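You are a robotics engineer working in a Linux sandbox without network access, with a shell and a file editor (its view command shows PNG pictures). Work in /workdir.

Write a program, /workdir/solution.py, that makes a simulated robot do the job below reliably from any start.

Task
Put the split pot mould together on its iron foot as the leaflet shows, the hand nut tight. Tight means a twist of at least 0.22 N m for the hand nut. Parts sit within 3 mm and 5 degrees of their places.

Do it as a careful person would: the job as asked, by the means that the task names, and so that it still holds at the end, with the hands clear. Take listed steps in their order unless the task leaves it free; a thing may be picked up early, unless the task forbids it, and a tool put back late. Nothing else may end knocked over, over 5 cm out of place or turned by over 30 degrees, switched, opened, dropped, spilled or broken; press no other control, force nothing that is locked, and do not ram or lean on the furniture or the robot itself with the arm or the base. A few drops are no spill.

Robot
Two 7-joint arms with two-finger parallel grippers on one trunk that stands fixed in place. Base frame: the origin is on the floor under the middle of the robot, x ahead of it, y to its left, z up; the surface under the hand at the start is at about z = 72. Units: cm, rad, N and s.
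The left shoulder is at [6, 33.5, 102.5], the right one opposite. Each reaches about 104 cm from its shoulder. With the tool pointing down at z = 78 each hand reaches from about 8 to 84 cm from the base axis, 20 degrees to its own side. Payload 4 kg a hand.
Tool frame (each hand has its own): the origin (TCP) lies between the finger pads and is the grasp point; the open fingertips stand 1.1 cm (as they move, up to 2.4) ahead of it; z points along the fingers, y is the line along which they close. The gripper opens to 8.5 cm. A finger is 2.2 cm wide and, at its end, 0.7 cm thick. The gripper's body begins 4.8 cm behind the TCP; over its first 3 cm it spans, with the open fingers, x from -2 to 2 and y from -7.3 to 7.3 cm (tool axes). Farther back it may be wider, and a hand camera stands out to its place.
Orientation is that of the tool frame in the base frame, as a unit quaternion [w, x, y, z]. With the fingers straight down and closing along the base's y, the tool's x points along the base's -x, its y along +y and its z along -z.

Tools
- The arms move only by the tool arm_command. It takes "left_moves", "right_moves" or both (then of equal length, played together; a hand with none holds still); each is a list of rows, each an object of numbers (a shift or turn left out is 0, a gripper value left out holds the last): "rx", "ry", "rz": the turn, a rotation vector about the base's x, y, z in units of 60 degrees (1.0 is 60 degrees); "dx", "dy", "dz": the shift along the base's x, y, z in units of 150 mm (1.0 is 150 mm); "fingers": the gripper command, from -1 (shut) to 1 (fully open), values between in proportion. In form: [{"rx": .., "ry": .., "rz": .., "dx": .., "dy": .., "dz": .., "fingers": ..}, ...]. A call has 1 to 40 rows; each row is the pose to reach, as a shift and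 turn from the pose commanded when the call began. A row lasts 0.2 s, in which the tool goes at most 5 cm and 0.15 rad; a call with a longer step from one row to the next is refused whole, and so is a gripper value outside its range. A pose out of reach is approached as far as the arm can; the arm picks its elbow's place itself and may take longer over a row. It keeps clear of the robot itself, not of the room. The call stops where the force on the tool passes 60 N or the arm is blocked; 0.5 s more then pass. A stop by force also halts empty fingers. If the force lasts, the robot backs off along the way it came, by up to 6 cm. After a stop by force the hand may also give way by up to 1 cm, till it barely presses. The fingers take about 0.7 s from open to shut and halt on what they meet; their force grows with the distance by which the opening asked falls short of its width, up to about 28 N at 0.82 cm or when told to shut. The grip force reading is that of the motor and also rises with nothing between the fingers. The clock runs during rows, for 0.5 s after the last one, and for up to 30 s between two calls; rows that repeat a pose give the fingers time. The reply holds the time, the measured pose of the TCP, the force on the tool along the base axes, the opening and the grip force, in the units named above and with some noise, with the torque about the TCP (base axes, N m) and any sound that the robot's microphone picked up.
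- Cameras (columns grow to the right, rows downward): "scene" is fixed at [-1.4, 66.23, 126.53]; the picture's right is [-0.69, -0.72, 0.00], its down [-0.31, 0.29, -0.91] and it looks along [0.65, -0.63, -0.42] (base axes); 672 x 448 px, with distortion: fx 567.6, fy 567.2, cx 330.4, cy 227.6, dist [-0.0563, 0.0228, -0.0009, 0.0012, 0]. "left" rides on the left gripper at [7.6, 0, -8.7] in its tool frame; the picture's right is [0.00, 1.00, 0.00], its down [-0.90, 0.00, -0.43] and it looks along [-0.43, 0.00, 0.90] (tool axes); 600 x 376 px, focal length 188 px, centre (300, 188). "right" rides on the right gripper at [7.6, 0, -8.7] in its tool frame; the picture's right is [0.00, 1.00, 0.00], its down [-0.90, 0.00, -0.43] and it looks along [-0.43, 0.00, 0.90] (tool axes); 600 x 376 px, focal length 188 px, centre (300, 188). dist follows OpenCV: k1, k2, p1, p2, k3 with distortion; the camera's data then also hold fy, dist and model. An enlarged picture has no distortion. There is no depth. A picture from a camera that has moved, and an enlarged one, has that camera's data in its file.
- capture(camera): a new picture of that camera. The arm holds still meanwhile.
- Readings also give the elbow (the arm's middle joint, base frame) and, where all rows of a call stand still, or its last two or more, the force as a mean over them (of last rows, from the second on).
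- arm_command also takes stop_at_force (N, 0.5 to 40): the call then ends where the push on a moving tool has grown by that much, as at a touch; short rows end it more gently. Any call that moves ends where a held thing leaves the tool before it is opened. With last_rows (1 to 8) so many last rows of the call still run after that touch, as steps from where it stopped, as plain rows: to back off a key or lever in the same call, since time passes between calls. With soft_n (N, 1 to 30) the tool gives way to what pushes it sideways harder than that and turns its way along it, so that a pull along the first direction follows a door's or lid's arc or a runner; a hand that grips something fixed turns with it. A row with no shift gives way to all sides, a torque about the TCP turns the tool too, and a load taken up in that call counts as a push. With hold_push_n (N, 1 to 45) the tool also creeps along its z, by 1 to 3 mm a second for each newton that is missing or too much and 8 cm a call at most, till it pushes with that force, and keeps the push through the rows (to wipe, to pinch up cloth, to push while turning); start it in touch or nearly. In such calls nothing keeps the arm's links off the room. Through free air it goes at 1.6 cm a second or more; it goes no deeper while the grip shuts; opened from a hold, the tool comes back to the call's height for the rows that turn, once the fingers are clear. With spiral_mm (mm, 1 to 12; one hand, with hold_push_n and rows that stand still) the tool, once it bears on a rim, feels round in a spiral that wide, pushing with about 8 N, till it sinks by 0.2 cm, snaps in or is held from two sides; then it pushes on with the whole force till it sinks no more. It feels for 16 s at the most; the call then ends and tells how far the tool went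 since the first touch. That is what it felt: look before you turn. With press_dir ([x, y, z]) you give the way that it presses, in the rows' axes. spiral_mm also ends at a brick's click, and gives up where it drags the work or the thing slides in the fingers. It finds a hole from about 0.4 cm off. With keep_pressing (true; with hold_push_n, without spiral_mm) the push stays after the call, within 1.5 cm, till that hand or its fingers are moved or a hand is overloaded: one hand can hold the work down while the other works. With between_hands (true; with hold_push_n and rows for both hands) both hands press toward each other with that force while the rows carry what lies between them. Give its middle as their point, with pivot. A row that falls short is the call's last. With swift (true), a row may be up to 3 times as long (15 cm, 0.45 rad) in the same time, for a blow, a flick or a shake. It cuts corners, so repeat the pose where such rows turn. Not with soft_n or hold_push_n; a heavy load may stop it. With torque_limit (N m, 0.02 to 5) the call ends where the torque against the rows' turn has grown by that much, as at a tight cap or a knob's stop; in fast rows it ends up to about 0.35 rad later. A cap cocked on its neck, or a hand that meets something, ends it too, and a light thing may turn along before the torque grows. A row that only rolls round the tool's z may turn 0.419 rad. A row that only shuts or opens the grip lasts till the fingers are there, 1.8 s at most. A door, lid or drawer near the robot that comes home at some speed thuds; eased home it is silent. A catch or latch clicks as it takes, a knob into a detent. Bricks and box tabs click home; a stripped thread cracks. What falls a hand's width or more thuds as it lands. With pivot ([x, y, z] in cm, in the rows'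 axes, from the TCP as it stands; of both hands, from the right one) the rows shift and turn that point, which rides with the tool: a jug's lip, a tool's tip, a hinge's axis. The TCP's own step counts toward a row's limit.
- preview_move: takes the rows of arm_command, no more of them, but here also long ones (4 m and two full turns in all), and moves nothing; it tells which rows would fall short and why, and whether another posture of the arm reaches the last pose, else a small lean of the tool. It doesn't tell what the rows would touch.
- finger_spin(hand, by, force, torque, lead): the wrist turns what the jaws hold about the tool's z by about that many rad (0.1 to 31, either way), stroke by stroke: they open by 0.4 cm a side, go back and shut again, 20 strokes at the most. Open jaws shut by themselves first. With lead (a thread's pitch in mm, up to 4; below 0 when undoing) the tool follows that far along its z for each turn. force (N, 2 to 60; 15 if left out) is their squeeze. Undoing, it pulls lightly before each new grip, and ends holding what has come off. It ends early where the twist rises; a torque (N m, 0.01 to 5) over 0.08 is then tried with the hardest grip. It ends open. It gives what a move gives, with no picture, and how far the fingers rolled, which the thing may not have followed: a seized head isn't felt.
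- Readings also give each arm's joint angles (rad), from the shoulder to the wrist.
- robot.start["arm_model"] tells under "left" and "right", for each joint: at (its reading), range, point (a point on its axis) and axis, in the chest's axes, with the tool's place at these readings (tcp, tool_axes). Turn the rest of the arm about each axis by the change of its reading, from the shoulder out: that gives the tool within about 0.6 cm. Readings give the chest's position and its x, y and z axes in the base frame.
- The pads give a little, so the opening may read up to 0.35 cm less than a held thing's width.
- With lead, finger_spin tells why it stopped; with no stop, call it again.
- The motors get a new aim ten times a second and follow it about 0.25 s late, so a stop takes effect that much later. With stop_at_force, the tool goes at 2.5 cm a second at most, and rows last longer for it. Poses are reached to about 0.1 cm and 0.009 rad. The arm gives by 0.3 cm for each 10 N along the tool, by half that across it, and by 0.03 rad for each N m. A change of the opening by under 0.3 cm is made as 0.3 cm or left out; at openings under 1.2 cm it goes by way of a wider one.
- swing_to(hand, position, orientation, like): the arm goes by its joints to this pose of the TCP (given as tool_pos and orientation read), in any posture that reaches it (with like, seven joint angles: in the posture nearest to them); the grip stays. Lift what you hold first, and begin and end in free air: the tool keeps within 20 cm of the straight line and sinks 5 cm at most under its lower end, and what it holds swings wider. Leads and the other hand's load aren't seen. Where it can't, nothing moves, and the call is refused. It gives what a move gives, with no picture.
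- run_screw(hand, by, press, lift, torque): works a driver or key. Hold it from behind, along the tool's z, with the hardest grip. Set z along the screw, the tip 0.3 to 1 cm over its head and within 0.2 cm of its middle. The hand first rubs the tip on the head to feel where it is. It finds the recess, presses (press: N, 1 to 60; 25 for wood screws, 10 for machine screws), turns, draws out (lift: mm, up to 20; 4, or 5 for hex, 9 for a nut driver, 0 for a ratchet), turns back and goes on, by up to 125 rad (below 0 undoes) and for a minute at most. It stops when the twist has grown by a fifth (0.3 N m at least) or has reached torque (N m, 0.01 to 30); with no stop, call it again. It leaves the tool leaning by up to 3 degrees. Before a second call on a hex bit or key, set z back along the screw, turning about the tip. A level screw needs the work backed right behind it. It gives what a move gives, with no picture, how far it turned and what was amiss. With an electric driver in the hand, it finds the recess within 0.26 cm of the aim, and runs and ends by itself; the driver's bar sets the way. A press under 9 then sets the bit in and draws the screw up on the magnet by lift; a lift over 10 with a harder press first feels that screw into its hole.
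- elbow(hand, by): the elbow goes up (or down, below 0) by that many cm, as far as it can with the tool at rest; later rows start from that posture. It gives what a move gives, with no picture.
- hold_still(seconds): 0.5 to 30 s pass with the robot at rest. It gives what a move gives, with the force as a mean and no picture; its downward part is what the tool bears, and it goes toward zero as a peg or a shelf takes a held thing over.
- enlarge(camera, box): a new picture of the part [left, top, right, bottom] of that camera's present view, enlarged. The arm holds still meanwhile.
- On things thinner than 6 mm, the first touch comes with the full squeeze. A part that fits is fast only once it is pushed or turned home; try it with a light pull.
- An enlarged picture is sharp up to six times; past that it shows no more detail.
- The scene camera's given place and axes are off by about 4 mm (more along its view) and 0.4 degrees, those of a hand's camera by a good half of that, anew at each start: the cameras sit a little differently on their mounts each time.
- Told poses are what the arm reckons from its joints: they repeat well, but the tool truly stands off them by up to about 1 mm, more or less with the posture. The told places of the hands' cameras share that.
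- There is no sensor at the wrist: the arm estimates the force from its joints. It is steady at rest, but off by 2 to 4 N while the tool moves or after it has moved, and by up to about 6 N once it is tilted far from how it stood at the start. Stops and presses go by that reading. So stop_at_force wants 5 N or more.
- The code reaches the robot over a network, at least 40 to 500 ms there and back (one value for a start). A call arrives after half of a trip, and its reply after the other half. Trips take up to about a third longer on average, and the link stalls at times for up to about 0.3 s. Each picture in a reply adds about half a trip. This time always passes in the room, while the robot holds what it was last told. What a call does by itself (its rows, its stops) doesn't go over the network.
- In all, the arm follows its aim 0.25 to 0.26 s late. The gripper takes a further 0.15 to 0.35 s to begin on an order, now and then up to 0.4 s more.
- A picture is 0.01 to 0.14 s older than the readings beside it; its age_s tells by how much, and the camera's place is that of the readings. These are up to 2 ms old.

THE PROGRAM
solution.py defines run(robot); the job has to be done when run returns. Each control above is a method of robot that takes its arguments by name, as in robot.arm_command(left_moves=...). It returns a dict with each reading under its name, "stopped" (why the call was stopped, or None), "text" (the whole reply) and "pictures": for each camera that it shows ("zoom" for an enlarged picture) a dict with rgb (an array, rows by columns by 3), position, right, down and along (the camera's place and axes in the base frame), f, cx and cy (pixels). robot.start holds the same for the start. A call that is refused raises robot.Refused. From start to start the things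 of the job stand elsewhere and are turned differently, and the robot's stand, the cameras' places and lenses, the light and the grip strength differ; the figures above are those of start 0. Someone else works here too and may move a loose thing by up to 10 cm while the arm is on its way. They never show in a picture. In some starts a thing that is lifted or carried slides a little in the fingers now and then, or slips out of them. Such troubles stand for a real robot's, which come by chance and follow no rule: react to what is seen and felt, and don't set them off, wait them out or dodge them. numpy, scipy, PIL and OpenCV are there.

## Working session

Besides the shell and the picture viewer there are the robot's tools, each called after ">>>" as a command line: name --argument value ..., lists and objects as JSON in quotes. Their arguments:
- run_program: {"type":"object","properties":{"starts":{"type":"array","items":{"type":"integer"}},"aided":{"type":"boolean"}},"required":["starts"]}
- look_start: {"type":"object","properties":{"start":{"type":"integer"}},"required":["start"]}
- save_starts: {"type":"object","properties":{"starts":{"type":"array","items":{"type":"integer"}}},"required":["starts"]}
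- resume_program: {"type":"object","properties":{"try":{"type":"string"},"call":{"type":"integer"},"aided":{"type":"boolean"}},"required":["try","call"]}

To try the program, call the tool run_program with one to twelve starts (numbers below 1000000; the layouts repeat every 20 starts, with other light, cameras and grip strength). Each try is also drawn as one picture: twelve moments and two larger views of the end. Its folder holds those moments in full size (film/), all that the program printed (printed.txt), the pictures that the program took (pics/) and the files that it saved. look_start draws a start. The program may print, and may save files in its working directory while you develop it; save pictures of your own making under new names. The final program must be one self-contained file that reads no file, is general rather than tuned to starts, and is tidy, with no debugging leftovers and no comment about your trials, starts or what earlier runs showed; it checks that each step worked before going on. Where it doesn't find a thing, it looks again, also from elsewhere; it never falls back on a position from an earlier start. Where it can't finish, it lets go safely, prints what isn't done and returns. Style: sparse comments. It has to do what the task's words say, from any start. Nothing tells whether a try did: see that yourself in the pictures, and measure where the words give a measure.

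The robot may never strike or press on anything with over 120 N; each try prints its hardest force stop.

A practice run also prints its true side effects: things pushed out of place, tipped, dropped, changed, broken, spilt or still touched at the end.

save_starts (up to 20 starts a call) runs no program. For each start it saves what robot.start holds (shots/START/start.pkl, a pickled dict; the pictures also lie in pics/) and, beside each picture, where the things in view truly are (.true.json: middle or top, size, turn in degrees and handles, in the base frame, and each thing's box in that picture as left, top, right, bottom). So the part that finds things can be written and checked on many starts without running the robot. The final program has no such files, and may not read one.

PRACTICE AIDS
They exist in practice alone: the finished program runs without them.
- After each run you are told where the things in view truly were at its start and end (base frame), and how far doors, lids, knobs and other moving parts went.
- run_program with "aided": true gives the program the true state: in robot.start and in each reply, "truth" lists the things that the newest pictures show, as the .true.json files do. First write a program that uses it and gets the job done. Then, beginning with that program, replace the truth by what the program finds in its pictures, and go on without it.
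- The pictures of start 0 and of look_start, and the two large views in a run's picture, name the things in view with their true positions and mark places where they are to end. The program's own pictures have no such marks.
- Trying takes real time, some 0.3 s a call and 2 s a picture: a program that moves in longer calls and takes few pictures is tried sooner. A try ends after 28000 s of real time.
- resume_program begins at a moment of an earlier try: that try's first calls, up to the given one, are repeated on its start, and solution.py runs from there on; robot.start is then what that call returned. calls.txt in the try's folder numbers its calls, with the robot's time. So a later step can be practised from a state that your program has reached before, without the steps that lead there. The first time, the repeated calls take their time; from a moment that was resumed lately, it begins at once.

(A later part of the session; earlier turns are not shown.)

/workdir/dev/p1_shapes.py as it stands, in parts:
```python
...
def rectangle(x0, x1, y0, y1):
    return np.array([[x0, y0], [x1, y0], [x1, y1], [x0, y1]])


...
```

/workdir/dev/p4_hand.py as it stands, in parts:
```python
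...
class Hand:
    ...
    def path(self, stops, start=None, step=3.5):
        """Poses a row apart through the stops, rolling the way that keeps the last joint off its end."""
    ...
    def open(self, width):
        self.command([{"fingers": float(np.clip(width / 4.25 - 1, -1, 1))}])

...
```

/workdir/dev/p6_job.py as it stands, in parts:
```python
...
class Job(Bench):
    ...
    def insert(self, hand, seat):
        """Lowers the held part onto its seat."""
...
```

View /workdir/runs/025_start141/film.png

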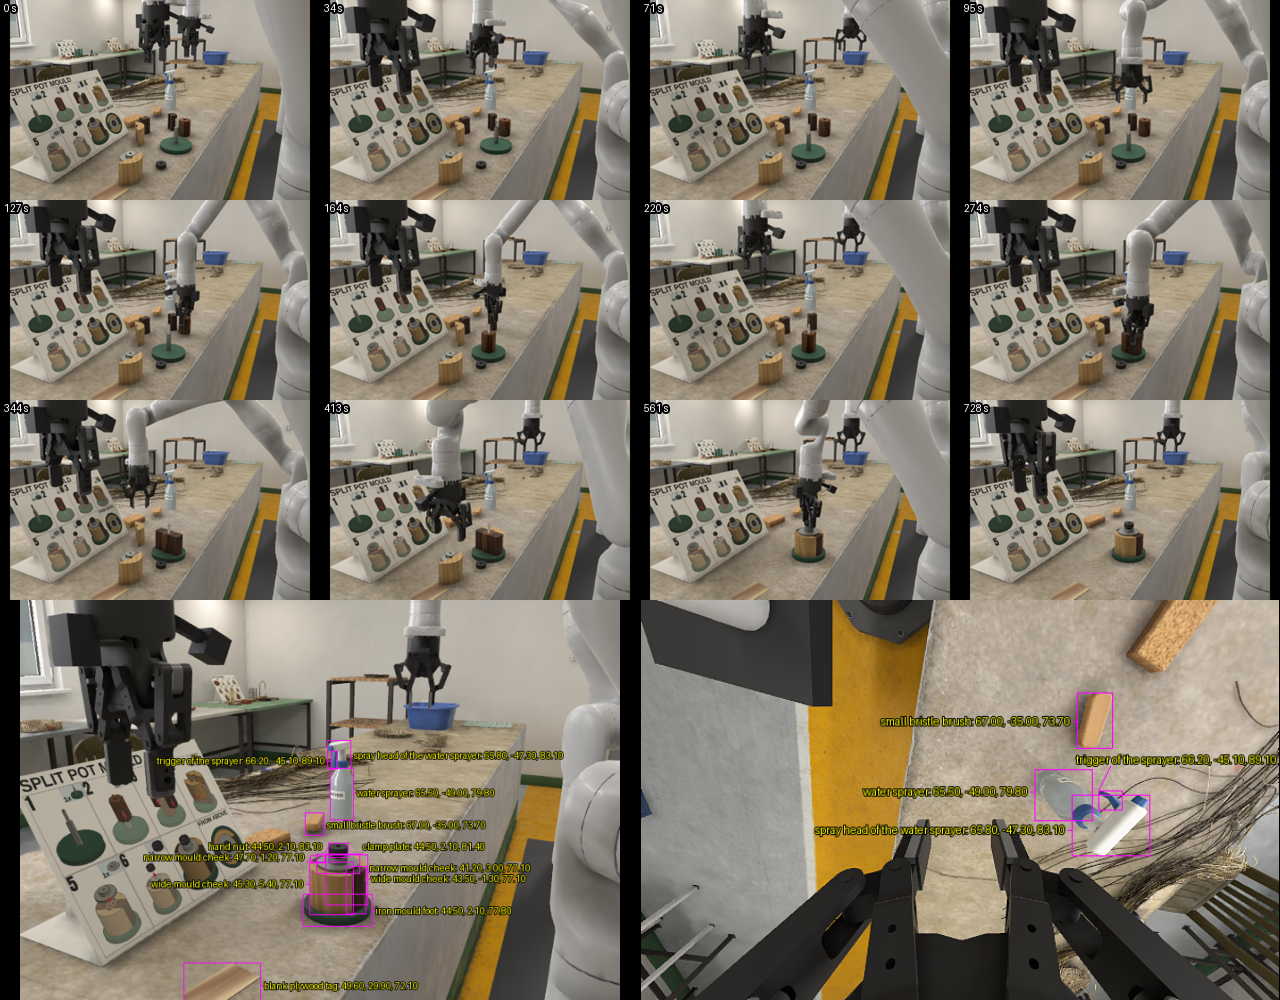

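```bash
cd /workdir/runs; ls 025_start143/pics | wc -l; ls 025_start143/pics | head -30; cat 025_start143/pics/$(ls 025_start143/pics | grep json | sed -n 20p); echo; for d in 025_start*; do echo "$d: $(awk '{c=$4; printf "%s", (c=="arm_command"?"a":(c=="enlarge"?"e":(c=="finger_spin"?"S":(c=="swing_to"?"W":(c=="capture"?"c":(c=="hold_still"?"h":"?"))))))}' $d/calls.txt)"; done
```

```text
174
000_left.json
000_left.png
000_right.json
000_right.png
000_scene.json
000_scene.png
004_zoom.json
004_zoom.png
006_zoom.json
006_zoom.png
010_zoom.json
010_zoom.png
013_zoom.json
013_zoom.png
014_zoom.json
014_zoom.png
017_zoom.json
017_zoom.png
019_zoom.json
019_zoom.png
022_zoom.json
022_zoom.png
024_zoom.json
024_zoom.png
027_zoom.json
027_zoom.png
029_zoom.json
029_zoom.png
032_zoom.json
032_zoom.png
{"position": [61.87, -5.63, 96.4], "right": [-0.3213, -0.947, 0.0022], "down": [-0.8544, 0.2909, 0.4305], "along": [-0.4084, 0.1365, -0.9025], "f": 1018.0, "cx": 300.5, "cy": 243.1, "age_s": 0.031}
025_start135: aaeaeaaeaeeaeaeaeaeaeaeaeaeaaaaaaaeaeeaaaaeaeeaeaaaaaaaeaeeaaaeaaeeaeaaaaaaaeaeeaaaeaaeeaeaaaaaaaeaeeaaaeaaeaeaeaeaeaeaaeeaaeaaaaaaaeaaeeaaaeaeeaeaaaaaaeaeaaeaeaaeaeaeaeaaeeaeaaaaaaaeaeeaaaeaaeeaeaaaaaaaeaeeaSSSSaSaaea
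025_start136: aaeaeaaeaeeaaeaeaeaeaeaeaeaeaaaaaaaeaeeaaaaeaeeaeaaaaaaaeaeeaaaeaeeaeaaaaaaaeaeeaaaeaeeaeaaaaaaaeaeeaaaeaaeeaeaaaaaaaeaeeaaaeaeeaeaaaaaaeaeaaeaeaaeaeaeaeaaeeaeaaaaaaaeaeeaaaeaeeaeaaaaaaaeaeeaSSSSaSaaea
025_start137: aaeaeaaeaeeaeaeaeaeaeaeaeaeaaaaaaaeaeeaaaeaeeaeaaaaaaaeaeeaaaeaeeaeaaaaaaaeaeeaaaeaeeaeaaaaaaaeaeeaaaeaaeaeaeaeaeaeaeeaeaaaaaaaeaeeaaaeaeeaeaaaaaaaeaeeaaaeaeeaeaaaaaaaeaeeaSSSSaSaaea
025_start138: aaeaeaaeaeeaaeaeaeaeaeaeaaeaeaaaaaaaeaeeaaaeaaeaeaeaeaeaeaeeaeaaaaaaaeaeeaaaeaeeaeaaaaaaaeaeeaaaeaaeeaeaaaaaaaeaeeaaaeaaeeaeaaaaaaaeaeeaaaeaeeaeaaaaaaaeaeeaaaeaeeaeaaaaaaaeaeeaSSSSaSaaea
025_start139: aaeaeaaeaeeaaeaeaeaeaeaeaeaeaaaaaaaeaeeaaaeaaeeaeaaaaaaaeaeeaaaeaaeaeaeaeaeaeaeeaeaaaaaaaeaeeaaaeaaeeaeaaaaaaaeaeeaaaeaeeaeaaaaaaaeaeeaaaeaeeaeaaaaaaaeaeeaaaeaeeaeaaaaaaaeaeeaSSSSaSaaea
025_start140: aaeaeaaeaeeaeaeaeaeaeaeaeaeaaaaaaaeaeeaaaaeaeeaeaaaaaaaeaeeaaaeaaeaeaeaeaeaeaeeaeaaaaaaaeaeeaaaeaeeaeaaaaaaaeaeeaaaeaaeeaeaaaaaaaeaeeaaaeaaeeaeaaaaaaaeaeeaaaeaeeaeaaaaaaeaeaaeaeaaeaeaeaeaeeaeaaaaaaaeaeeaeSSSSaSaaea
025_start141: aaeaeaaeaeeaeaeaeaeaeaeaaeaeaaeaeaeaeaeaeaeaeaeaeaaaaaaaeaeeaaaeaeeaeaaaaaaaeaeeaaaaaaaaeaeaaeaeaaeeaeaaaaaaaeaeeaaaeaaeeaaeaaaaaaaeaaeeaaaeaaeeaeaaaaaaaeaeeaaaeaaeaeaeaeaeaeaeeaeaaaaaaaeaeeaaaeaeeaeaaaaaaaeaeeaaaeaeeaeaaaaaaaeaeeaSSSSaSaaea
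025_start142: aaeaeaaeaeeaeaeaeaeaeaeaeaeaaaaaaaeaeeaaaeaeeaeaaaaaaaeaeeaaaeaeeaeaaaaaaaeaeeaaaeaaeaeaeaeaeaeaeeaeaaaaaaaeaeeaaaeaaeeaeaaaaaaaeaeeaaaeaaeeaeaaaaaaaeaeeaaaeaeeaeaaaaaaaeaeeaSSSSaSaaea
025_start143: aaeaeaaeaeeaeaeaeaeaeaeaeaeaaaaaaaeaeeaaaeaeeaeaaaaaaaeaeeaaaeaeeaeaaaaaaaeaeeaaaeaaeaeaeaeaeaeaeeaeaaaaaaaeaeeaaaeaeeaeaaaaaaaeaeaaaaaeaeaaeaeaaeeaeaaaaaaaeaeaaaaaeaeaaeaeaaeeaeaaaaaaaeaeeaaaeaeeaeaaaaaaaeaeeaeaaeaeeaeaaaaaaaeaeeaSSSaSaaea
025_start144: aaeaeaaeaeeaeaeaeaeaeaeaeaeaaaaaaaeaeeaaaaeaeeaeaaaaaaaaaeaeaaeaeaeaeaeaeaeeaeaaaaaaaeaeeaaaeaeeaeaaaaaaaeaeeaaaeaeeaeaaaaaaaeaeeaaaeaaeaeaeaeaeaeaeeaeaaaaaaaeaeeaaaeaeeaeaaaaaaaeaeeaaaeaeeaeaaaaaaaeaeeaSSSSaSaaea
025_start145: aaeaeaaeaeeaeaeaeaeaeaeaeaeaaaaaaaeaeeaaaeaeeaeaaaaaaaeaeeaaaeaaeeaeaaaaaaaeaeeaaaeaaeaeaeaeaeaeaeeaeaaaaaaaeaeeaaaeaeeaeaaaaaaaeaeaaaaaaeaeaaeaeaaeeaeaaaaaaaeaeeaaaeaeeaeaaaaaaaeaeeaaaeaeeaeaaaaaaaeaeeaeSSSSaSaaea
025_start146: aaeaaaeaaeaeeaeaeaeaeaeaeaeaeaaaaaaaeaeeaaaaeaaeaeaeaeaeaeaeeaeaaaaaaaeaeeaaaeaaeeaeaaaaaaaeaeeaaaeaaeeaeaaaaaaaeaeeaaaeaeeaeaaaaaaaeaeeaaaeaeeaeaaaaaaaeaeeeaaaaaeaeaaeaeaaeeaeaaaaaaaeaeeaaaaeaeeaeaaaaaaaeaeeaSSSSaSaaea
```

```bash
cd /workdir; sed -n 690,1010p solution.py
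```

```text
        return down.turned(Z * self.side * (self.wind(down) - self.wind(pose)))

    def path(self, stops, start=None, step=3.5):
        """Poses a row apart through the stops, rolling the way that keeps the last joint off its end."""
        here = start or self.aim
        joint = self.wind(here)
        if start is None:
            actual = self.reading("joint angles")[6]
            joint = actual + wrap(joint - actual)
        poses = []
        for stop in stops:
            roll = spin_between(here.R, stop.R)
            swing = self.side * (heading(stop.p - self.shoulder) - heading(here.p - self.shoulder))
            joint += swing - self.side * roll
            joint += wrap(self.wind(stop) - joint)
            if abs(joint) > np.pi + (0.5 if abs(roll) < 0.5 else 0) and not self.way_back:
                roll += self.side * np.sign(joint) * 2 * np.pi
                joint = wrap(joint)
            rest = turn_vector(here.R.T @ turn(-Z * roll) @ stop.R)
            count = int(max(length(stop.p - here.p) / step, (abs(roll) + length(rest)) / 0.14)) + 1
            poses += [Pose(here.p + t * (stop.p - here.p), turn(Z * roll * t) @ here.R @ turn(rest * t))
                      for t in np.arange(1, count + 1) / count]
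            here = stop
        return poses

    def call(self, control, expected=None, **arguments):
        """Makes a call and keeps track of the commanded pose, from which the next rows count."""
        reply = getattr(self.robot, control)(**arguments)
        self.readings.update(reply)
        aim, pose = expected or self.aim, self.pose
        self.aim = Pose(aim.p if length(aim.p - pose.p) < 0.2 and not reply["stopped"] else pose.p,
                        aim.R if length(turn_vector(aim.R @ pose.R.T)) < 0.02 else pose.R)
        if self.load and (self.width < self.grip.width - 1.2 or "left the tool" in (reply["stopped"] or "")):
            kind, self.load = self.load.kind, None
            raise Trouble(f"the {NAMES[kind]} slipped out of the fingers")
        return reply

    def command(self, rows, expected=None, **options):
        return self.call("arm_command", expected, **{f"{self.name}_moves": rows}, **options)

    def row(self, pose):
        change = [*(pose.p - self.aim.p) / 15, *turn_vector(pose.R @ self.aim.R.T) / (np.pi / 3)]
        return dict(zip(("dx", "dy", "dz", "rx", "ry", "rz"), map(float, change)))

    def move(self, *stops, step=3.5, settle=1, **options):
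        """Moves through the stops. Returns why the arm was stopped, or None."""
        poses = self.path(stops, step=step)
        while poses:
            rows = []
            for pose in poses[:40 - settle]:
                if length(turn_vector(pose.R @ self.aim.R.T)) > 2.9:
                    break
                rows.append(self.row(pose))
            last, poses = poses[len(rows) - 1], poses[len(rows):]
            stopped = self.command(rows + rows[-1:] * (0 if poses else settle), last, **options)["stopped"]
            if stopped:
                return stopped
            if poses:
                poses = self.path(poses[:1]) + poses[1:]
        return None

    @property
    def twisted(self):
        """Whether the elbow has left its usual place over and ahead of the shoulder."""
        joints = self.reading("joint angles")
        return joints[1] < 0 or abs(joints[0]) > 1.9 or abs(joints[2]) > 1.9

    def untwist(self):
        with suppress(self.robot.Refused):
            self.call("swing_to", hand=self.name, position=self.pose.p.tolist(), orientation=self.reading("orientation"),
                      like=[0, 0.4, -0.3, 1.4, 0.1, 1.4, float(self.wind(self.pose))])

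    def go(self, *stops):
        """Moves through free air, and makes sure that it got there."""
        stopped = self.move(*stops, settle=2)
        if stopped:
            raise Trouble(f"the {self.name} arm was stopped on its way: {stopped}")
        if length(self.pose.p - stops[-1].p) > 0.6 or length(turn_vector(stops[-1].R @ self.pose.R.T)) > 0.06:
            raise Trouble(f"the {self.name} arm doesn't reach {stops[-1].p.round(1)}")

    def open(self, width):
        self.command([{"fingers": float(np.clip(width / 4.25 - 1, -1, 1))}])

    def picture(self, box, at_load=False):
        picture = self.robot.enlarge(camera=self.name, box=[float(v) for v in box])["pictures"]["zoom"]
        camera = told_camera(picture)
        # The camera is tied to the told TCP, so that pictures and moves share one frame.
        tool = Pose(self.pose.p, camera.R @ self.lens.R.T)
        return View(dict(picture, position=tool(self.lens.p)), self.mount, self.gripper(tool, self.width),
                    self.held if self.load and not at_load else None)

    def overview(self):
        return self.picture(self.frame[[0, 1, 0, 1]] * [0.18, 0, 0.82, 0.64])

    def look(self, points, margin=1.0, at_load=False):
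        """A picture enlarged to show the points with a margin of so many cm."""
        local = (self.pose @ self.lens).inverse()(points)
        depth = np.maximum(local[:, 2:], 3)
        uv, pad = self.frame / 2 + self.lens_f * local[:, :2] / depth, margin * self.lens_f / depth
        low, high = (uv - pad).min(0), (uv + pad).max(0)
        half = self.frame / 2 * np.clip(((high - low) / self.frame).max(), 1 / 6, 1)
        centre = np.clip((low + high) / 2, half, self.frame - half)
        return self.picture([*(centre - half), *(centre + half)], at_load)


# ---------------------------------------------------------------- planning

ORDER = ("core", "narrow", "narrow", "wide", "wide", "plate", "nut")
CORE_TOP = DISC_TOP + HEIGHT
SEAT_HEIGHT = {"core": DISC_TOP, "narrow": DISC_TOP, "wide": DISC_TOP, "plate": CORE_TOP, "nut": CORE_TOP + BOSS_TOP}
STAND_OFF = Pose(-Z * 10)
INWARD = 14  # Parts are lifted this far behind the foremost one's place, clear of the bench's edge.


def upright(place, yaw):
    return Pose(place, turn(Z * yaw))


def yaw_of(body):
    return heading(body.pose.R[:, 0])


class Grip:
    """A way to hold a part: the tool's pose in the part's frame, with the fingertips depth past the centre."""

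    def __init__(self, centre, R, width, depth=0.0, from_top=False):
        self.centre, self.width, self.from_top = np.array(centre, float), width, from_top
        self.pose = Pose(self.centre + R[:, 2] * (depth - fingertip(width)), R)
        self.opening = min(width + 1.4, 8.5)


def top_grips(kind):
    """The grips in which a part can be put on the mould."""
    quarter = np.pi / 2
    ways = {"core": [((0, 0, HEIGHT - 2.6), k * quarter, 4.8) for k in range(4)],
            "narrow": [((-0.1, 0, HEIGHT - 2.6), yaw, 3.6) for yaw in (0, np.pi)],
            "wide": [((-0.03, y, HEIGHT - 2.0), yaw, 3.09) for y in (-1.9, 1.9) for yaw in (-quarter, quarter)],
            "plate": [((0, 0, FLANGE_TOP + 0.2), k * np.pi / 6, 3.4) for k in range(12)],
            "nut": [((0, 0, 0.35), (k + 0.5) * np.pi / 6, 3.28) for k in range(12)]}[kind]
    return [Grip(tips + Z * 1.1 * abs(np.sin(pitch)), turn(Z * yaw) @ DOWN @ turn(Y * pitch), width, from_top=True)
            for tips, yaw, width in ways for pitch in ((0,) if kind == "nut" else (0, -0.25, 0.25))]


def side_grips(kind):
    """Grips from all round, for a part that doesn't stand upright."""
    def across(angle):
        return turn(Z * angle) @ X

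    ends, lengthwise = (1.5, 3.5, 5.5), [((0, 0, HEIGHT / 2), Z, HEIGHT, 1.0)]
    pinches = {
        "core": [((0, 0, z), across(k * np.pi / 2 + angle), width, 1.0) for z in ends for k in (0, 1)
                 for angle, width in ((0, 4.8), (CORE_FLAT, 4.94), (-CORE_FLAT, 4.94))] + lengthwise,
        "narrow": [((-0.15, 0, z), Y, 3.6, 1.1) for z in ends] + [((0, 0, z), X, 3.15, 1.3) for z in ends] + lengthwise,
        "wide": [((-0.15, y, HEIGHT / 2), Z, HEIGHT, 1.1) for y in (-2.2, 0, 2.2)]
                + [((-0.03, y, z), X, 3.09, 0.9) for y in (-1.9, 1.9) for z in ends],
        "plate": [((0, 0, FLANGE_TOP / 2), across(k * np.pi / 12), 7.2, 0.7) for k in range(12)],
        "nut": [((0, 0, 0.95), across((k + 0.5) * np.pi / 6), 3.28, 0.45) for k in range(6)]
               + [((0, 0, NUT_TOP / 2), Z, NUT_TOP, 0.8)]}[kind]
    return [Grip(centre, onto(Y, sign * axis) @ turn(Y * k * np.pi / 12), width, depth)
            for centre, axis, width, depth in pinches for sign in (1, -1) for k in range(24)]


def clearance(moving, bodies):
    points = moving.pose(moving.shape.edges()[0])
    gap = 10.0
    for body in bodies:
        near = points[np.linalg.norm(points - body.middle, axis=1) < body.shape.radius + 3]
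        if len(near):
            gap = min(gap, body.distance(near).min(), moving.distance(body.pose(body.shape.edges()[0][::8])).min())
    return gap


def crowding(gripper, bodies):
    gap = clearance(gripper, bodies)
    return np.inf if gap < 0.25 else 3 * max(0, 1.5 - gap) ** 2


def strain(hand, pose, most_tilt=0.65):
    if tilt(pose) > most_tilt:
        return np.inf
    slack, wind = hand.slack(pose), abs(hand.wind(pose))
    if slack < 0.6 or wind > 2.8 or angle_between(hand.forearm(pose), Z) > 1.85:
        return np.inf
    return 0.3 * max(0, 5 - slack) ** 2 + 8 * max(0, wind - 2.0) ** 2 + 4 * tilt(pose)


def cheapest(options, further_cost):
    """Of options that begin with their cost, the least costly one once its further cost is added; or None."""
    best = None
    for cost, *option in sorted(options, key=first):
        if not cost < (best[0] if best else np.inf):
            break
        cost += further_cost(*option)
        if cost < (best[0] if best else np.inf):
            best = cost, *option
    return best


class Bench:
    """What stands where, and what each way of handling a part would cost."""

    def __init__(self, hands):
        self.hands = hands
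        self.table = 72.0
        self.leaflet = self.foot = None
        self.loose, self.fitted, self.homes = [], [], []

    def other(self, hand):
        return self.hands[self.hands[0] is hand]

    def mould(self):
        """The bare foot and the parts on it, each as a body of its own."""
        return [Body("foot", self.foot.pose)] + [part.at(self.foot.pose @ part.pose) for part in self.fitted]

    def obstacles(self, *but):
        return [body for body in (self.leaflet, self.foot, *self.loose) if body and body not in but]

    def note_fitted(self, part):
        self.fitted.append(part.at(self.foot.pose.inverse() @ part.pose))
        lofts = [(body.pose(low), body.pose(high)) for body in self.fitted for low, high in body.shape.lofts]
        self.foot = Body("foot", self.foot.pose, Shape(SHAPES["foot"].lofts + lofts))

    def missing(self):
        """The kinds of the parts whose places aren't known."""
        kinds = list(ORDER[len(self.fitted):])
        for part in self.loose:
            kinds.remove(part.kind)
        return kinds

    def on_mould(self, kind):
        """The loose parts of this kind that lie on the mould or against it."""
        return [part for part in self.loose if part.kind == kind and length(flat(part.middle - self.foot.pose.p)) < 8.5]

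    def seats(self, kind):
        """The poses in which the next part may end."""
        foot, *parts = self.mould()
        place = foot.pose.p + Z * SEAT_HEIGHT[kind]
        if kind == "core":
            return [upright(place, yaw_of(foot) + k * np.pi / 2) for k in range(4)]
        if kind not in CHEEKS:
            return [upright(place, k * np.pi / 6) for k in range(12)]
        core, *cheeks = parts
        seats = [upright(place, yaw_of(core) + k * np.pi / 2) @ Pose(X * CHEEK_OUT) for k in range(4)]
        seats = [seat for seat in seats if all(length(seat.p - cheek.pose.p) > 2 for cheek in cheeks)]
        return [seat for seat in seats if len(cheeks) != 1 or length(seat.p - cheeks[0].pose.p) > 6]

    def seat_under(self, part, height):
        """The seat on which the part stands, or within this height straight over which; or None."""
        for seat in self.seats(part.kind):
            off = seat.inverse() @ part.pose
            turned = part.kind in BLOCKS and abs(heading(off.R[:, 0])) > 0.2
            if length(off.p[:2]) < 0.45 and -0.3 < off.p[2] < height and part.lean < 0.1 and not turned:
                return seat
        return None

    def raised(self, pose, load):
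        """The pose, lifted where needed so that fingers and load pass over the stud."""
        lowest = pose.p[2] - 3.0
        if load:
            lowest = min(lowest, load.at(pose @ load.pose).corners[:, 2].min())
        return pose + Z * max(0.0, self.table + STUD_TOP + 1.2 - lowest)

    def viewpoint(self, hand, seat, load):
        """Where the hand, turned as it will be at the seat, looks straight down on the mould."""
        pose = self.raised(seat @ load.pose.inverse(), load)
        return pose + flat(self.foot.pose.p - pose(hand.lens.p))

    def free_pose_near(self, hand, goal):
        for radius in range(0, 31, 2):
            for angle in np.arange(12 if radius else 1) * np.pi / 6:
                pose = goal + turn(Z * angle) @ X * radius
                if hand.slack(pose) > 2 and clearance(hand.gripper(pose, hand.width), self.obstacles()) > 2:
                    return pose
        raise Trouble(f"the {hand.name} arm finds no room near {goal.p.round(1)}")

    def take_cost(self, hand, part, grip):
        take = part.pose @ grip.pose
        cost = strain(hand, take)
        if np.isinf(cost) or hand.gripper(take, grip.width).corners[:, 2].min() < self.table + 0.12:
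            return np.inf
        if not grip.from_top and clearance(hand.gripper(take, grip.width + 0.6), [part]) < 0.1:
            return np.inf
        cost = max(cost, strain(hand, self.raised(take, part.at(grip.pose.inverse()))))
        cost += crowding(hand.gripper(take, grip.opening), self.obstacles(part))
        return cost + 0.02 * abs(take.p[1] - hand.shoulder[1]) + (not hand.calibrated)

    def put_cost(self, hand, seat, load, width):
        put, view = seat @ load.pose.inverse(), self.viewpoint(hand, seat, load)
        cost = max(strain(hand, pose) for pose in (put, self.raised(put, load), view))
        if np.isinf(cost):
            return cost
        others = self.obstacles(self.foot, *self.on_mould(load.kind))
        return cost + crowding(hand.gripper(put, width + 1), others) + crowding(hand.gripper(view, width), others)

    def easiest_seat(self, hand, load, width, start):
        """The cost of taking the load from the start pose to the seat that suits it best, and that seat."""
        options = [(0.1 * abs(hand.wind(seat @ load.pose.inverse()) - hand.wind(start)), seat) for seat in self.seats(load.kind)]
        return cheapest(options, lambda seat: self.put_cost(hand, seat, load, width)) or (np.inf, None)

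    def way_in(self, hand):
        """A level shift over free bench that takes the held part away from the front edge, staying among the parts' places."""
        start, others, middle = hand.aim + Z, self.obstacles(), hand.held.middle
        low, high = np.min(self.homes, axis=0), np.max(self.homes, axis=0)
        wanted = low[0] + INWARD - middle[0]

        def room(pose):
            return min(clearance(hand.gripper(pose, hand.width), others), clearance(hand.load.at(pose @ hand.load.pose), others))

        least = np.clip(room(start) - 0.1, 0.6, 1.5)
        options = [(np.inf, np.zeros(3))]
        for bearing in np.arange(-5, 6) * 0.22:
            for distance in range(0, 23, 2):
                shift = turn(Z * bearing) @ X * distance
                astray = shift[0] > wanted + 2 or not low[1] - 2 < middle[1] + shift[1] < high[1] + 2
                gap = 0 if astray else room(start + shift)
                if gap < least or np.isinf(strain(hand, self.raised(start + shift, hand.load))):
                    break
                options.append((max(0, wanted - shift[0]) + 0.15 * distance + 0.5 * max(0, 4 - gap), shift))
        return min(options, key=first)[1]

    def meeting(self, giver, load, grip):
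```

```bash
cd /workdir; sed -n 1130,1450p solution.py
```

```text
    def look_round(self, hand, body, stations, margin):
        centre = flat(body.middle) + Z * self.table
        outward = heading(centre - hand.shoulder)
        views = []
        for roll, height, aside, pitch in stations:
            R = turn(Z * (outward + hand.side * roll)) @ DOWN
            self.travel(hand, self.free_pose_near(hand, Pose(centre - aside * R[:, 0] + Z * height, R @ turn(Y * pitch))))
            views.append(hand.look(body.corners, margin))
        return views

    def calibrate(self, hand):
        """Learns how the hand's camera sits, and the bench's height, from looks at the foot all round."""
        views, others = self.look_round(hand, self.foot, CALIBRATION_VIEWS, 1.0), self.obstacles(self.foot)
        starts = []
        for shift in product((-0.4, 0, 0.4), repeat=2):
            hand.mount[:2] = shift
            starts.append((*search(self.foot, views, Z, [0] if self.fitted else turns(self.foot, 0.12), 1.2, 0.3, others), shift))
        foot, _, hand.mount[:2] = max(starts, key=second)
        foot, _ = fit(foot, views, np.array([3, 3, 0.15, 0.002, 0.002, 1]), others, (0.8, 0.6, 0.4, 0.3, 0.2, 0.12, 0.08, 0.06), True)
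        if min(fit(foot, [view], FIXED, others, (0.08,))[1] for view in views) < 0.55:
            hand.mount[:] = 0
            raise Trouble("the iron foot isn't where it was seen")
        hand.calibrated = True
        self.loose = [part.at(part.pose + Z * (foot.pose.p[2] - self.table)) for part in self.loose]
        self.foot, self.table = foot.at(upright(foot.pose.p, yaw_of(foot))), foot.pose.p[2]

    def survey(self):
        """Finds the foot and the loose parts, from further places if the first don't show them."""
        views = []
        for places in SURVEYS:
            for hand in self.hands:
                self.take_turn(hand)
                for x, y in places[hand.name]:
                    self.travel(hand, Pose([x, y, self.table + 32], DOWN))
                    views.append(hand.overview())
            if self.leaflet is None:
                scene = self.robot.enlarge(camera="scene", box=[0, 0, *self.robot.start["pictures"]["scene"]["rgb"].shape[1::-1]])
                self.leaflet = find_leaflet(views + [View(scene["pictures"]["zoom"], np.zeros(6))], self.table)
            found = self.find_foot(views)
            if found and self.find_parts(views):
                return
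        if not found:
            raise Trouble("the iron foot can't be seen")

    def find_foot(self, views):
        if not self.fitted:
            feet = find("foot", views, self.table, [self.leaflet] if self.leaflet else [])
            self.foot = feet[0] if feet else self.foot
            return bool(feet)
        others = self.obstacles(self.foot)
        for angles, reach, step in (([0], 0.6, 0.3), (turns(self.foot, 0.17), 14, 0.5)):
            foot, _ = search(self.foot, views, Z, angles, reach, step, others)
            foot, _ = fit(foot, views, RESTING, others, reaches=(0.5, 0.3))
            if search(foot, views, Z, [0], 0.4, 0.2, others)[1] > 0.35:
                self.foot = foot
                return True
        return False

    def find_parts(self, views):
        """Keeps the parts that still stand where they did and looks for the rest. Tells whether all are found."""
        self.loose = [part for part in self.loose if search(part, views, Z, [0], 0.6, 0.2, self.obstacles(part))[1] > 0.35]
        if not self.homes:
            for kind in dict.fromkeys(self.missing()):
                self.loose += find(kind, views, self.table, self.obstacles(), self.missing().count(kind))
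        for kind in self.missing():
            for suspect in self.suspects(kind, views):
                part = self.inspect(suspect)
                if part:
                    self.loose.append(part)
                    break
        self.homes = self.homes or [part.middle for part in self.loose]
        return not self.missing()

    def suspects(self, kind, views):
        """Where a part that fell or was moved seems to be: at its seat, on the bench or on the mould."""
        known, centre = self.obstacles(), self.foot.pose.p
        seats = self.seats(kind) if kind == ORDER[len(self.fitted)] else []
        seats = {tuple(seat.p.round()): seat.p + Z * (THREAD_START / 2 if kind == "nut" else 0) for seat in seats}
        levels = (DISC_TOP, CORE_TOP) if self.fitted else (DISC_TOP,)
        spots = [centre + Z * level + turn(Z * k * np.pi / 3) @ X * 3.6 for level in levels for k in range(6)]
        for models, places, reach, least in (([Body(kind, Pose())], seats.values(), 0.6, 0.3),
                                             (rests(kind), free_peaks(kind, views, self.table, known)[:6], 3.0, 0.1),
                                             (rests(kind), spots, 2.4, 0.1)):
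            seen = sorted(sightings(models, places, views, self.table, known, reach), key=second, reverse=True)
            yield from (body for body, score in seen[:2] if score > least)

    def inspect(self, suspect):
        """The part as it truly lies, seen from several sides; or None."""
        hand = min(self.hands, key=lambda hand: abs(suspect.middle[1] - hand.shoulder[1]) + 20 * (not hand.calibrated))
        self.take_turn(hand)
        if not hand.calibrated:
            self.calibrate(hand)
        views = self.look_round(hand, suspect, INSPECTION_VIEWS, 2.5)
        place = flat(suspect.middle) + Z * suspect.corners[:, 2].min()
        return identify(suspect.kind, place, views, self.table, self.obstacles())

    def measure(self, hand, body, anchor, others, reach=1.5, angles=(0,)):
        """The body, shifted and turned on the level till its anchor point lies as a close picture shows it."""
        view = hand.look(body.corners, reach / 2 + 0.3)
        seen, _ = search(body, [view], Z, angles, reach, 0.2, others)
        seen, support = fit(seen, [view], STANDING, others)
        if support < 0.55:
            raise Trouble(f"the {NAMES[body.kind]} isn't where it was seen")
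        spin = wrap(spin_between(body.pose.R, seen.pose.R), 2 * np.pi / (body.shape.symmetry if body.lean < 0.1 else 1))
        point = body.pose(anchor)
        return body.at(body.pose.turned(Z * spin, point) + flat(seen.pose(anchor) - point))

    def check_mould(self, hand):
        if fit(self.foot, [hand.look(self.foot.corners, 0.4)], FIXED, self.obstacles(self.foot), (0.12, 0.08))[1] < 0.4:
            self.find_foot([hand.overview()])
            raise Trouble("the iron foot isn't where it was seen")

    def check_load(self, hand):
        """Sees how the part now sits in the fingers."""
        # The wide cheek's round back lets it twist between the fingers, and it then works its way out.
        twists = np.arange(-5, 6) * 0.05 if hand.load.kind == "wide" else None
        for steps, reach in ((3, 0.8), (14, 2.4)):
            view = hand.look(hand.held.corners, 0.75 * reach, at_load=True)
            part, _ = search(hand.held, [view], hand.pose.R[:, 1], np.arange(-steps, steps + 1) * 0.05, reach, 0.16)
            if twists is not None:
                part, _ = search(part, [view], part.pose.R[:, 2], twists, 0.8, 0.16)
            part, support = fit(part, [view], IN_HAND, reaches=(0.2, 0.12, 0.08, 0.05, 0.04))
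            if support > (0.7 if steps == 3 else 0.55):
                hand.load = part.at(hand.pose.inverse() @ part.pose)
                if twists is None or angle_between(hand.load.pose.R[1], hand.grip.pose.R[:, 1]) < 0.075:
                    return
                break
        raise Trouble(f"the {NAMES[part.kind]} doesn't sit in the fingers as it should")

    # ---- picking up

    def pick(self, kind):
        """Takes hold of a part of this kind, first of one that lies on the mould.

        Returns the hand and, if the part can go straight on, its seat.
        """
        for _ in range(6):
            parts = [part for part in self.loose if part.kind == kind]
            if not parts:
                raise Trouble(f"no {NAMES[kind]} can be seen")
            hand, part, grip = self.plan(self.on_mould(kind) or parts)
            unready = [each for each in ([hand] if grip.from_top else self.hands) if not each.calibrated]
            self.take_turn(unready[0] if unready else hand)
            if unready:
                self.calibrate(unready[0])
                continue
            take, seat = part.pose @ grip.pose, None
            if grip.from_top and not self.on_mould(kind):
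                seat = self.sight(hand, part.at(grip.pose.inverse()), grip.width, take)
            self.travel(hand, self.raised(take, None))
            self.loose.remove(part)
            seen = self.measure(hand, part, grip.centre, self.obstacles(), angles=turns(part, 0.12) if part.lean < 0.1 else [0])
            if abs(spin_between(part.pose.R, seen.pose.R)) < 0.3 and np.isfinite(self.take_cost(hand, seen, grip)):
                self.grasp(hand, seen, grip)
                return hand, seat
            self.loose.append(seen)
        raise Trouble(f"the {NAMES[kind]} can't be picked up")

    def grasp(self, hand, part, grip):
        take = part.pose @ grip.pose
        over = take @ Pose(Z * (take.inverse()(part.corners)[:, 2].min() - 3.2))
        hand.open(grip.opening)
        if hand.move(over) or hand.move(take, step=0.5, stop_at_force=8):
            raise Trouble(f"the fingers met something beside the {NAMES[part.kind]}")
        hand.open(0)
        if abs(hand.width - grip.width + 0.15) > 0.45:
            hand.open(grip.opening)
            raise Trouble(f"the fingers didn't close on the {NAMES[part.kind]}")
        hand.load, hand.grip = part.at(hand.pose.inverse() @ part.pose), grip
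        hand.rest = np.eye(3) if grip.from_top else part.pose.R

    def lift(self, hand):
        way_in = self.way_in(hand)
        hand.move(hand.aim + Z, step=0.5, settle=0)
        if hand.move(hand.aim + way_in, step=2, settle=0):
            raise Trouble(f"the {NAMES[hand.load.kind]} met something on the bench")
        self.travel(hand, self.raised(hand.aim, hand.load))
        self.check_load(hand)

    def release(self, hand):
        hand.load = None
        hand.open(hand.width + 0.9)
        hand.move(self.raised(hand.aim, None), step=1.5)

    def carry(self, hand, *poses, **options):
        """Moves the held part through the poses."""
        return hand.move(*[pose @ hand.load.pose.inverse() for pose in poses], **options)

    def lower(self, hand):
        """Lowers the held part till it touches, and lets it go."""
        if hand.load:
            hand.move(hand.aim + Z * (self.table - 1 - hand.held.corners[:, 2].min()), step=0.4, settle=0, stop_at_force=6)
            self.release(hand)

    def set_down(self, hand):
        self.park(self.other(hand))
        part = self.free_place(hand)
        self.travel(hand, (part.pose + Z * 2) @ hand.load.pose.inverse())
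        self.lower(hand)
        self.loose.append(part)

    def pass_over(self, giver):
        """Gives a part that is held from the side or from below to the other hand, which takes it by its top."""
        taker, kind = self.other(giver), giver.load.kind
        grip = self.receiving_grip(giver, giver.load, giver.width)[1]
        if grip is None:
            raise Trouble(f"the other hand can't take the {NAMES[kind]} over")
        self.take_turn(giver)
        for hand, pose in self.meeting(giver, giver.load, grip)[1].items():
            near = pose @ STAND_OFF
            aside = hand.straightened(near, [pose.p[0], 24 * hand.side, pose.p[2] + 2])
            self.travel(hand, aside)
            hand.way_back = near, aside
            hand.go(near, pose if hand is giver else near)
        self.check_load(giver)
        if np.isinf(self.passing_cost(giver, giver.load, giver.width, grip)):
            raise Trouble(f"the {NAMES[kind]} slid in the fingers")
        self.grasp(taker, giver.held, grip)
        giver.load = None
        giver.open(giver.width + 0.8)
        self.park(giver)
        self.withdraw(taker)
        self.check_load(taker)
        return taker

    # ---- putting on

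    def sight(self, hand, load, width, start):
        """Chooses a seat for the load and looks down on it. Returns the seat as it truly stands, or None."""
        kind, seat = load.kind, self.easiest_seat(hand, load, width, start)[1]
        if seat is None:
            return None
        self.travel(hand, self.viewpoint(hand, seat, load))
        before = self.foot
        angles = np.arange(-2, 3) * 0.05 if self.fitted else turns(before, 0.1)
        self.foot = self.measure(hand, before, Z * POST_TOP, self.obstacles(before), angles=angles)
        seat = self.foot.pose @ before.pose.inverse() @ seat
        if kind == "core":
            return seat
        mould = self.mould()
        base = mould.pop(-1 if kind == "nut" else 1)
        seen = self.measure(hand, base, Z * base.shape.corners[:, 2].max(), mould, reach=0.2)
        return seen.pose @ base.pose.inverse() @ seat

    def insert(self, hand, seat):
        """Lowers the held part onto its seat."""
        kind = hand.load.kind
        out = seat.R[:, 0] * 0.16 * (kind in CHEEKS)
        entry = {"core": POST_TOP, "plate": STUD_TOP, "nut": STUD_TOP}.get(kind, CORE_TOP) - SEAT_HEIGHT[kind]
        self.travel(hand, (seat + Z * (self.table + STUD_TOP + 0.8 - seat.p[2]) + out) @ hand.load.pose.inverse())
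        self.check_load(hand)
        self.check_mould(hand)
        # A cheek comes down just outside its place and moves in along the dovetail's taper.
        way = [seat + Z * (entry + 0.4) + out, seat + Z * (entry - 0.2) + out, seat + Z * (entry - 0.6)]
        end, margin = 0.0, 0.7
        if kind == "wide":
            # The inner finger stops on the core, and the cheek slides the rest of the way.
            end = self.table + CORE_TOP - (seat @ hand.load.pose.inverse())(Z * fingertip(hand.width))[2]
        if kind == "nut":
            way, end, margin = way[:1], THREAD_START, 0.27

        def off():
            return seat.inverse()(hand.held.pose.p)

        width = hand.width
        self.carry(hand, *way, seat + Z * (end - 0.7 * margin), step=0.3, settle=0, stop_at_force=7)
        if off()[2] > end + margin:
            hand.command([{}, {}], spiral_mm=4, hold_push_n=10, press_dir=[0, 0, -1])
        if hand.width < width - 0.04:
            self.check_load(hand)
        if off()[2] > end + margin:
            raise Trouble(f"the {NAMES[kind]} sticks above its seat")
        if kind in CHEEKS and off()[0] > 0.3:
            raise Trouble(f"the {NAMES[kind]} missed its dovetail")

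    def screw(self, hand, seat):
        """Runs the nut down its stud and tightens it."""
        rolled = []

        def spin(by, torque):
            reply = hand.call("finger_spin", hand=hand.name, by=by, force=15, torque=torque, lead=PITCH_MM)
            if reply["stopped"] and "twist" not in reply["stopped"]:
                raise Trouble(f"the hand nut can't be turned: {reply['stopped']}")
            rolled.append(reply["fingers rolled"])
            return bool(reply["stopped"])

        way = hand.held.pose.p[2] - seat.p[2]
        seated, least_roll = hand.pose.p[2] - way, (way - 0.35) * 20 * np.pi / PITCH_MM
        hand.load = None
        if not any(spin(12.5, RUN_DOWN_TWIST) and sum(rolled) > least_roll for _ in range(5)):
            raise Trouble("the hand nut doesn't run down")
        hand.move(hand.aim + Z * min(0, seated + 0.1 - hand.pose.p[2]), stop_at_force=6)
        if not any(spin(1.2, torque) for torque in FINAL_TWISTS):
            raise Trouble("the hand nut doesn't get tight")

    def confirm(self, hand, part):
        view, mould = hand.look(part.corners, 0.4), self.mould()
        seen, _ = search(part, [view], Z, turns(part, 0.1) if part.kind == "nut" else [0], 0.2, 0.2, mould)
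        seen, support = fit(seen, [view], ON_SEAT, mould)
        if support < 0.65 or abs(seen.pose.p[2] - part.pose.p[2]) > 0.28:
            raise Trouble(f"the {NAMES[part.kind]} isn't seen on its seat")
        self.note_fitted(part)

    def add(self, kind):
        """Fits a part of this kind, or brings it to where the next try can."""
        for part in self.loose:
            if part.kind == kind != "nut" and self.seat_under(part, 0.25):
                self.loose.remove(part)
                return self.note_fitted(Body(kind, self.seat_under(part, 0.25)))
        hand, seat = self.pick(kind)
        started = kind == "nut" and self.seat_under(hand.held, THREAD_START + 0.3)
        if started:
            seat = started
            hand.move(hand.aim + -0.2 * Z, stop_at_force=5)
        else:
            self.lift(hand)
            if seat is None:
                return self.set_down(hand if hand.grip.from_top else self.pass_over(hand))
            self.insert(hand, seat)
            if kind == "nut" and (length(hand.load.pose.p[:2]) > 0.25 or tilt(hand.pose) > 0.06):
```

```bash
cd /workdir/runs; cat > /tmp/sheet.py <<'E'
import sys,glob,os,json
from PIL import Image,ImageDraw
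def sheet(items,out,cols=5,w=320):
    h=w*2//3
    rows=(len(items)+cols-1)//cols
    S=Image.new('RGB',(cols*w,rows*h))
    for i,(f,l) in enumerate(items):
        im=Image.open(f).convert('RGB'); im.thumbnail((w,h))
        d=ImageDraw.Draw(im); d.rectangle([0,0,150,12],fill='black'); d.text((2,0),l,fill='yellow')
        S.paste(im,((i%cols)*w,(i//cols)*h))
    S.save(out)
if __name__=='__main__':
    d,a,b,out=sys.argv[1],int(sys.argv[2]),int(sys.argv[3]),sys.argv[4]
    it=[]
    for f in sorted(glob.glob(d+'/pics/*_zoom.png')):
        n=int(os.path.basename(f)[:3])
        if a<=n<=b:
            p=json.load(open(f[:-3]+'json'))['position']
            it.append((f,f"{n} {p[0]:.0f},{p[1]:.0f},{p[2]:.0f}"))
    sheet(it,out)
E
for s in 141 143 144 145 146; do echo $s; ls 025_start$s/pics/*_zoom.png | sed 's/.*\/\([0-9]*\)_zoom.png/\1/' | tr '\n' ' '; echo; done
```

```text
141
004 006 010 013 014 017 019 022 024 027 029 033 036 040 042 045 047 050 052 055 057 060 062 072 075 076 081 084 085 087 096 099 100 111 114 117 120 123 124 127 136 138 139 144 147 148 152 160 164 165 170 173 174 176 185 187 188 193 196 198 201 203 205 207 209 210 213 221 223 224 229 231 232 234 243 245 246 250 252 253 255 264 266 267 280 
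143
004 006 010 013 014 017 019 022 024 027 029 032 034 044 047 048 053 056 057 059 070 072 073 078 080 081 084 093 096 097 102 106 108 111 113 115 118 120 121 124 133 135 136 141 143 144 147 155 158 165 167 170 173 176 177 179 188 190 197 199 203 205 208 209 212 220 222 223 228 230 231 233 242 244 245 247 250 253 254 256 264 266 267 280 
144
004 006 010 013 014 017 019 022 024 027 029 032 034 044 047 048 055 058 059 061 073 075 079 081 084 086 088 091 094 095 097 106 108 109 114 116 117 119 128 131 132 136 138 140 142 150 153 154 158 162 164 166 168 170 173 175 176 178 187 189 190 194 197 198 200 208 210 211 216 218 219 221 229 232 233 246 
145
004 006 010 013 014 017 019 022 024 027 029 032 034 044 047 048 053 056 057 059 069 072 073 078 082 083 086 095 098 099 104 108 110 113 115 117 120 122 123 125 134 137 138 142 145 146 148 157 159 167 170 173 175 179 180 182 191 193 194 199 201 202 204 213 215 216 220 223 224 226 234 237 238 240 252 
146
004 010 014 016 017 020 022 025 027 030 033 036 038 049 051 052 059 063 066 068 071 073 076 078 079 082 091 093 095 100 104 105 107 116 118 119 124 128 129 131 140 142 143 148 150 151 153 162 165 166 170 173 174 176 185 187 188 189 196 198 201 203 207 208 210 218 221 222 227 229 230 233 241 243 244 257 
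```

```bash
cd /workdir/runs; cat > /tmp/multi.py <<'E'
import sys,glob,os,json
sys.path.insert(0,'/tmp')
from sheet import sheet
def items(s,a,b):
    it=[]
    for f in sorted(glob.glob(f'025_start{s}/pics/*_zoom.png')):
        n=int(os.path.basename(f)[:3])
        if a<=n<=b:
            p=json.load(open(f[:-3]+'json'))['position']
            it.append((f,f"s{s} #{n} {p[0]:.0f},{p[1]:.0f},{p[2]:.0f}"))
    return it
sheet(items(141,87,127)+items(144,58,97),'/tmp/ep1.png',cols=6,w=260)
sheet(items(143,144,212),'/tmp/ep2.png',cols=6,w=260)
sheet(items(145,146,194)+items(146,174,222),'/tmp/ep3.png',cols=6,w=260)
E
python3 /tmp/multi.py
```

```text
(no output)
```

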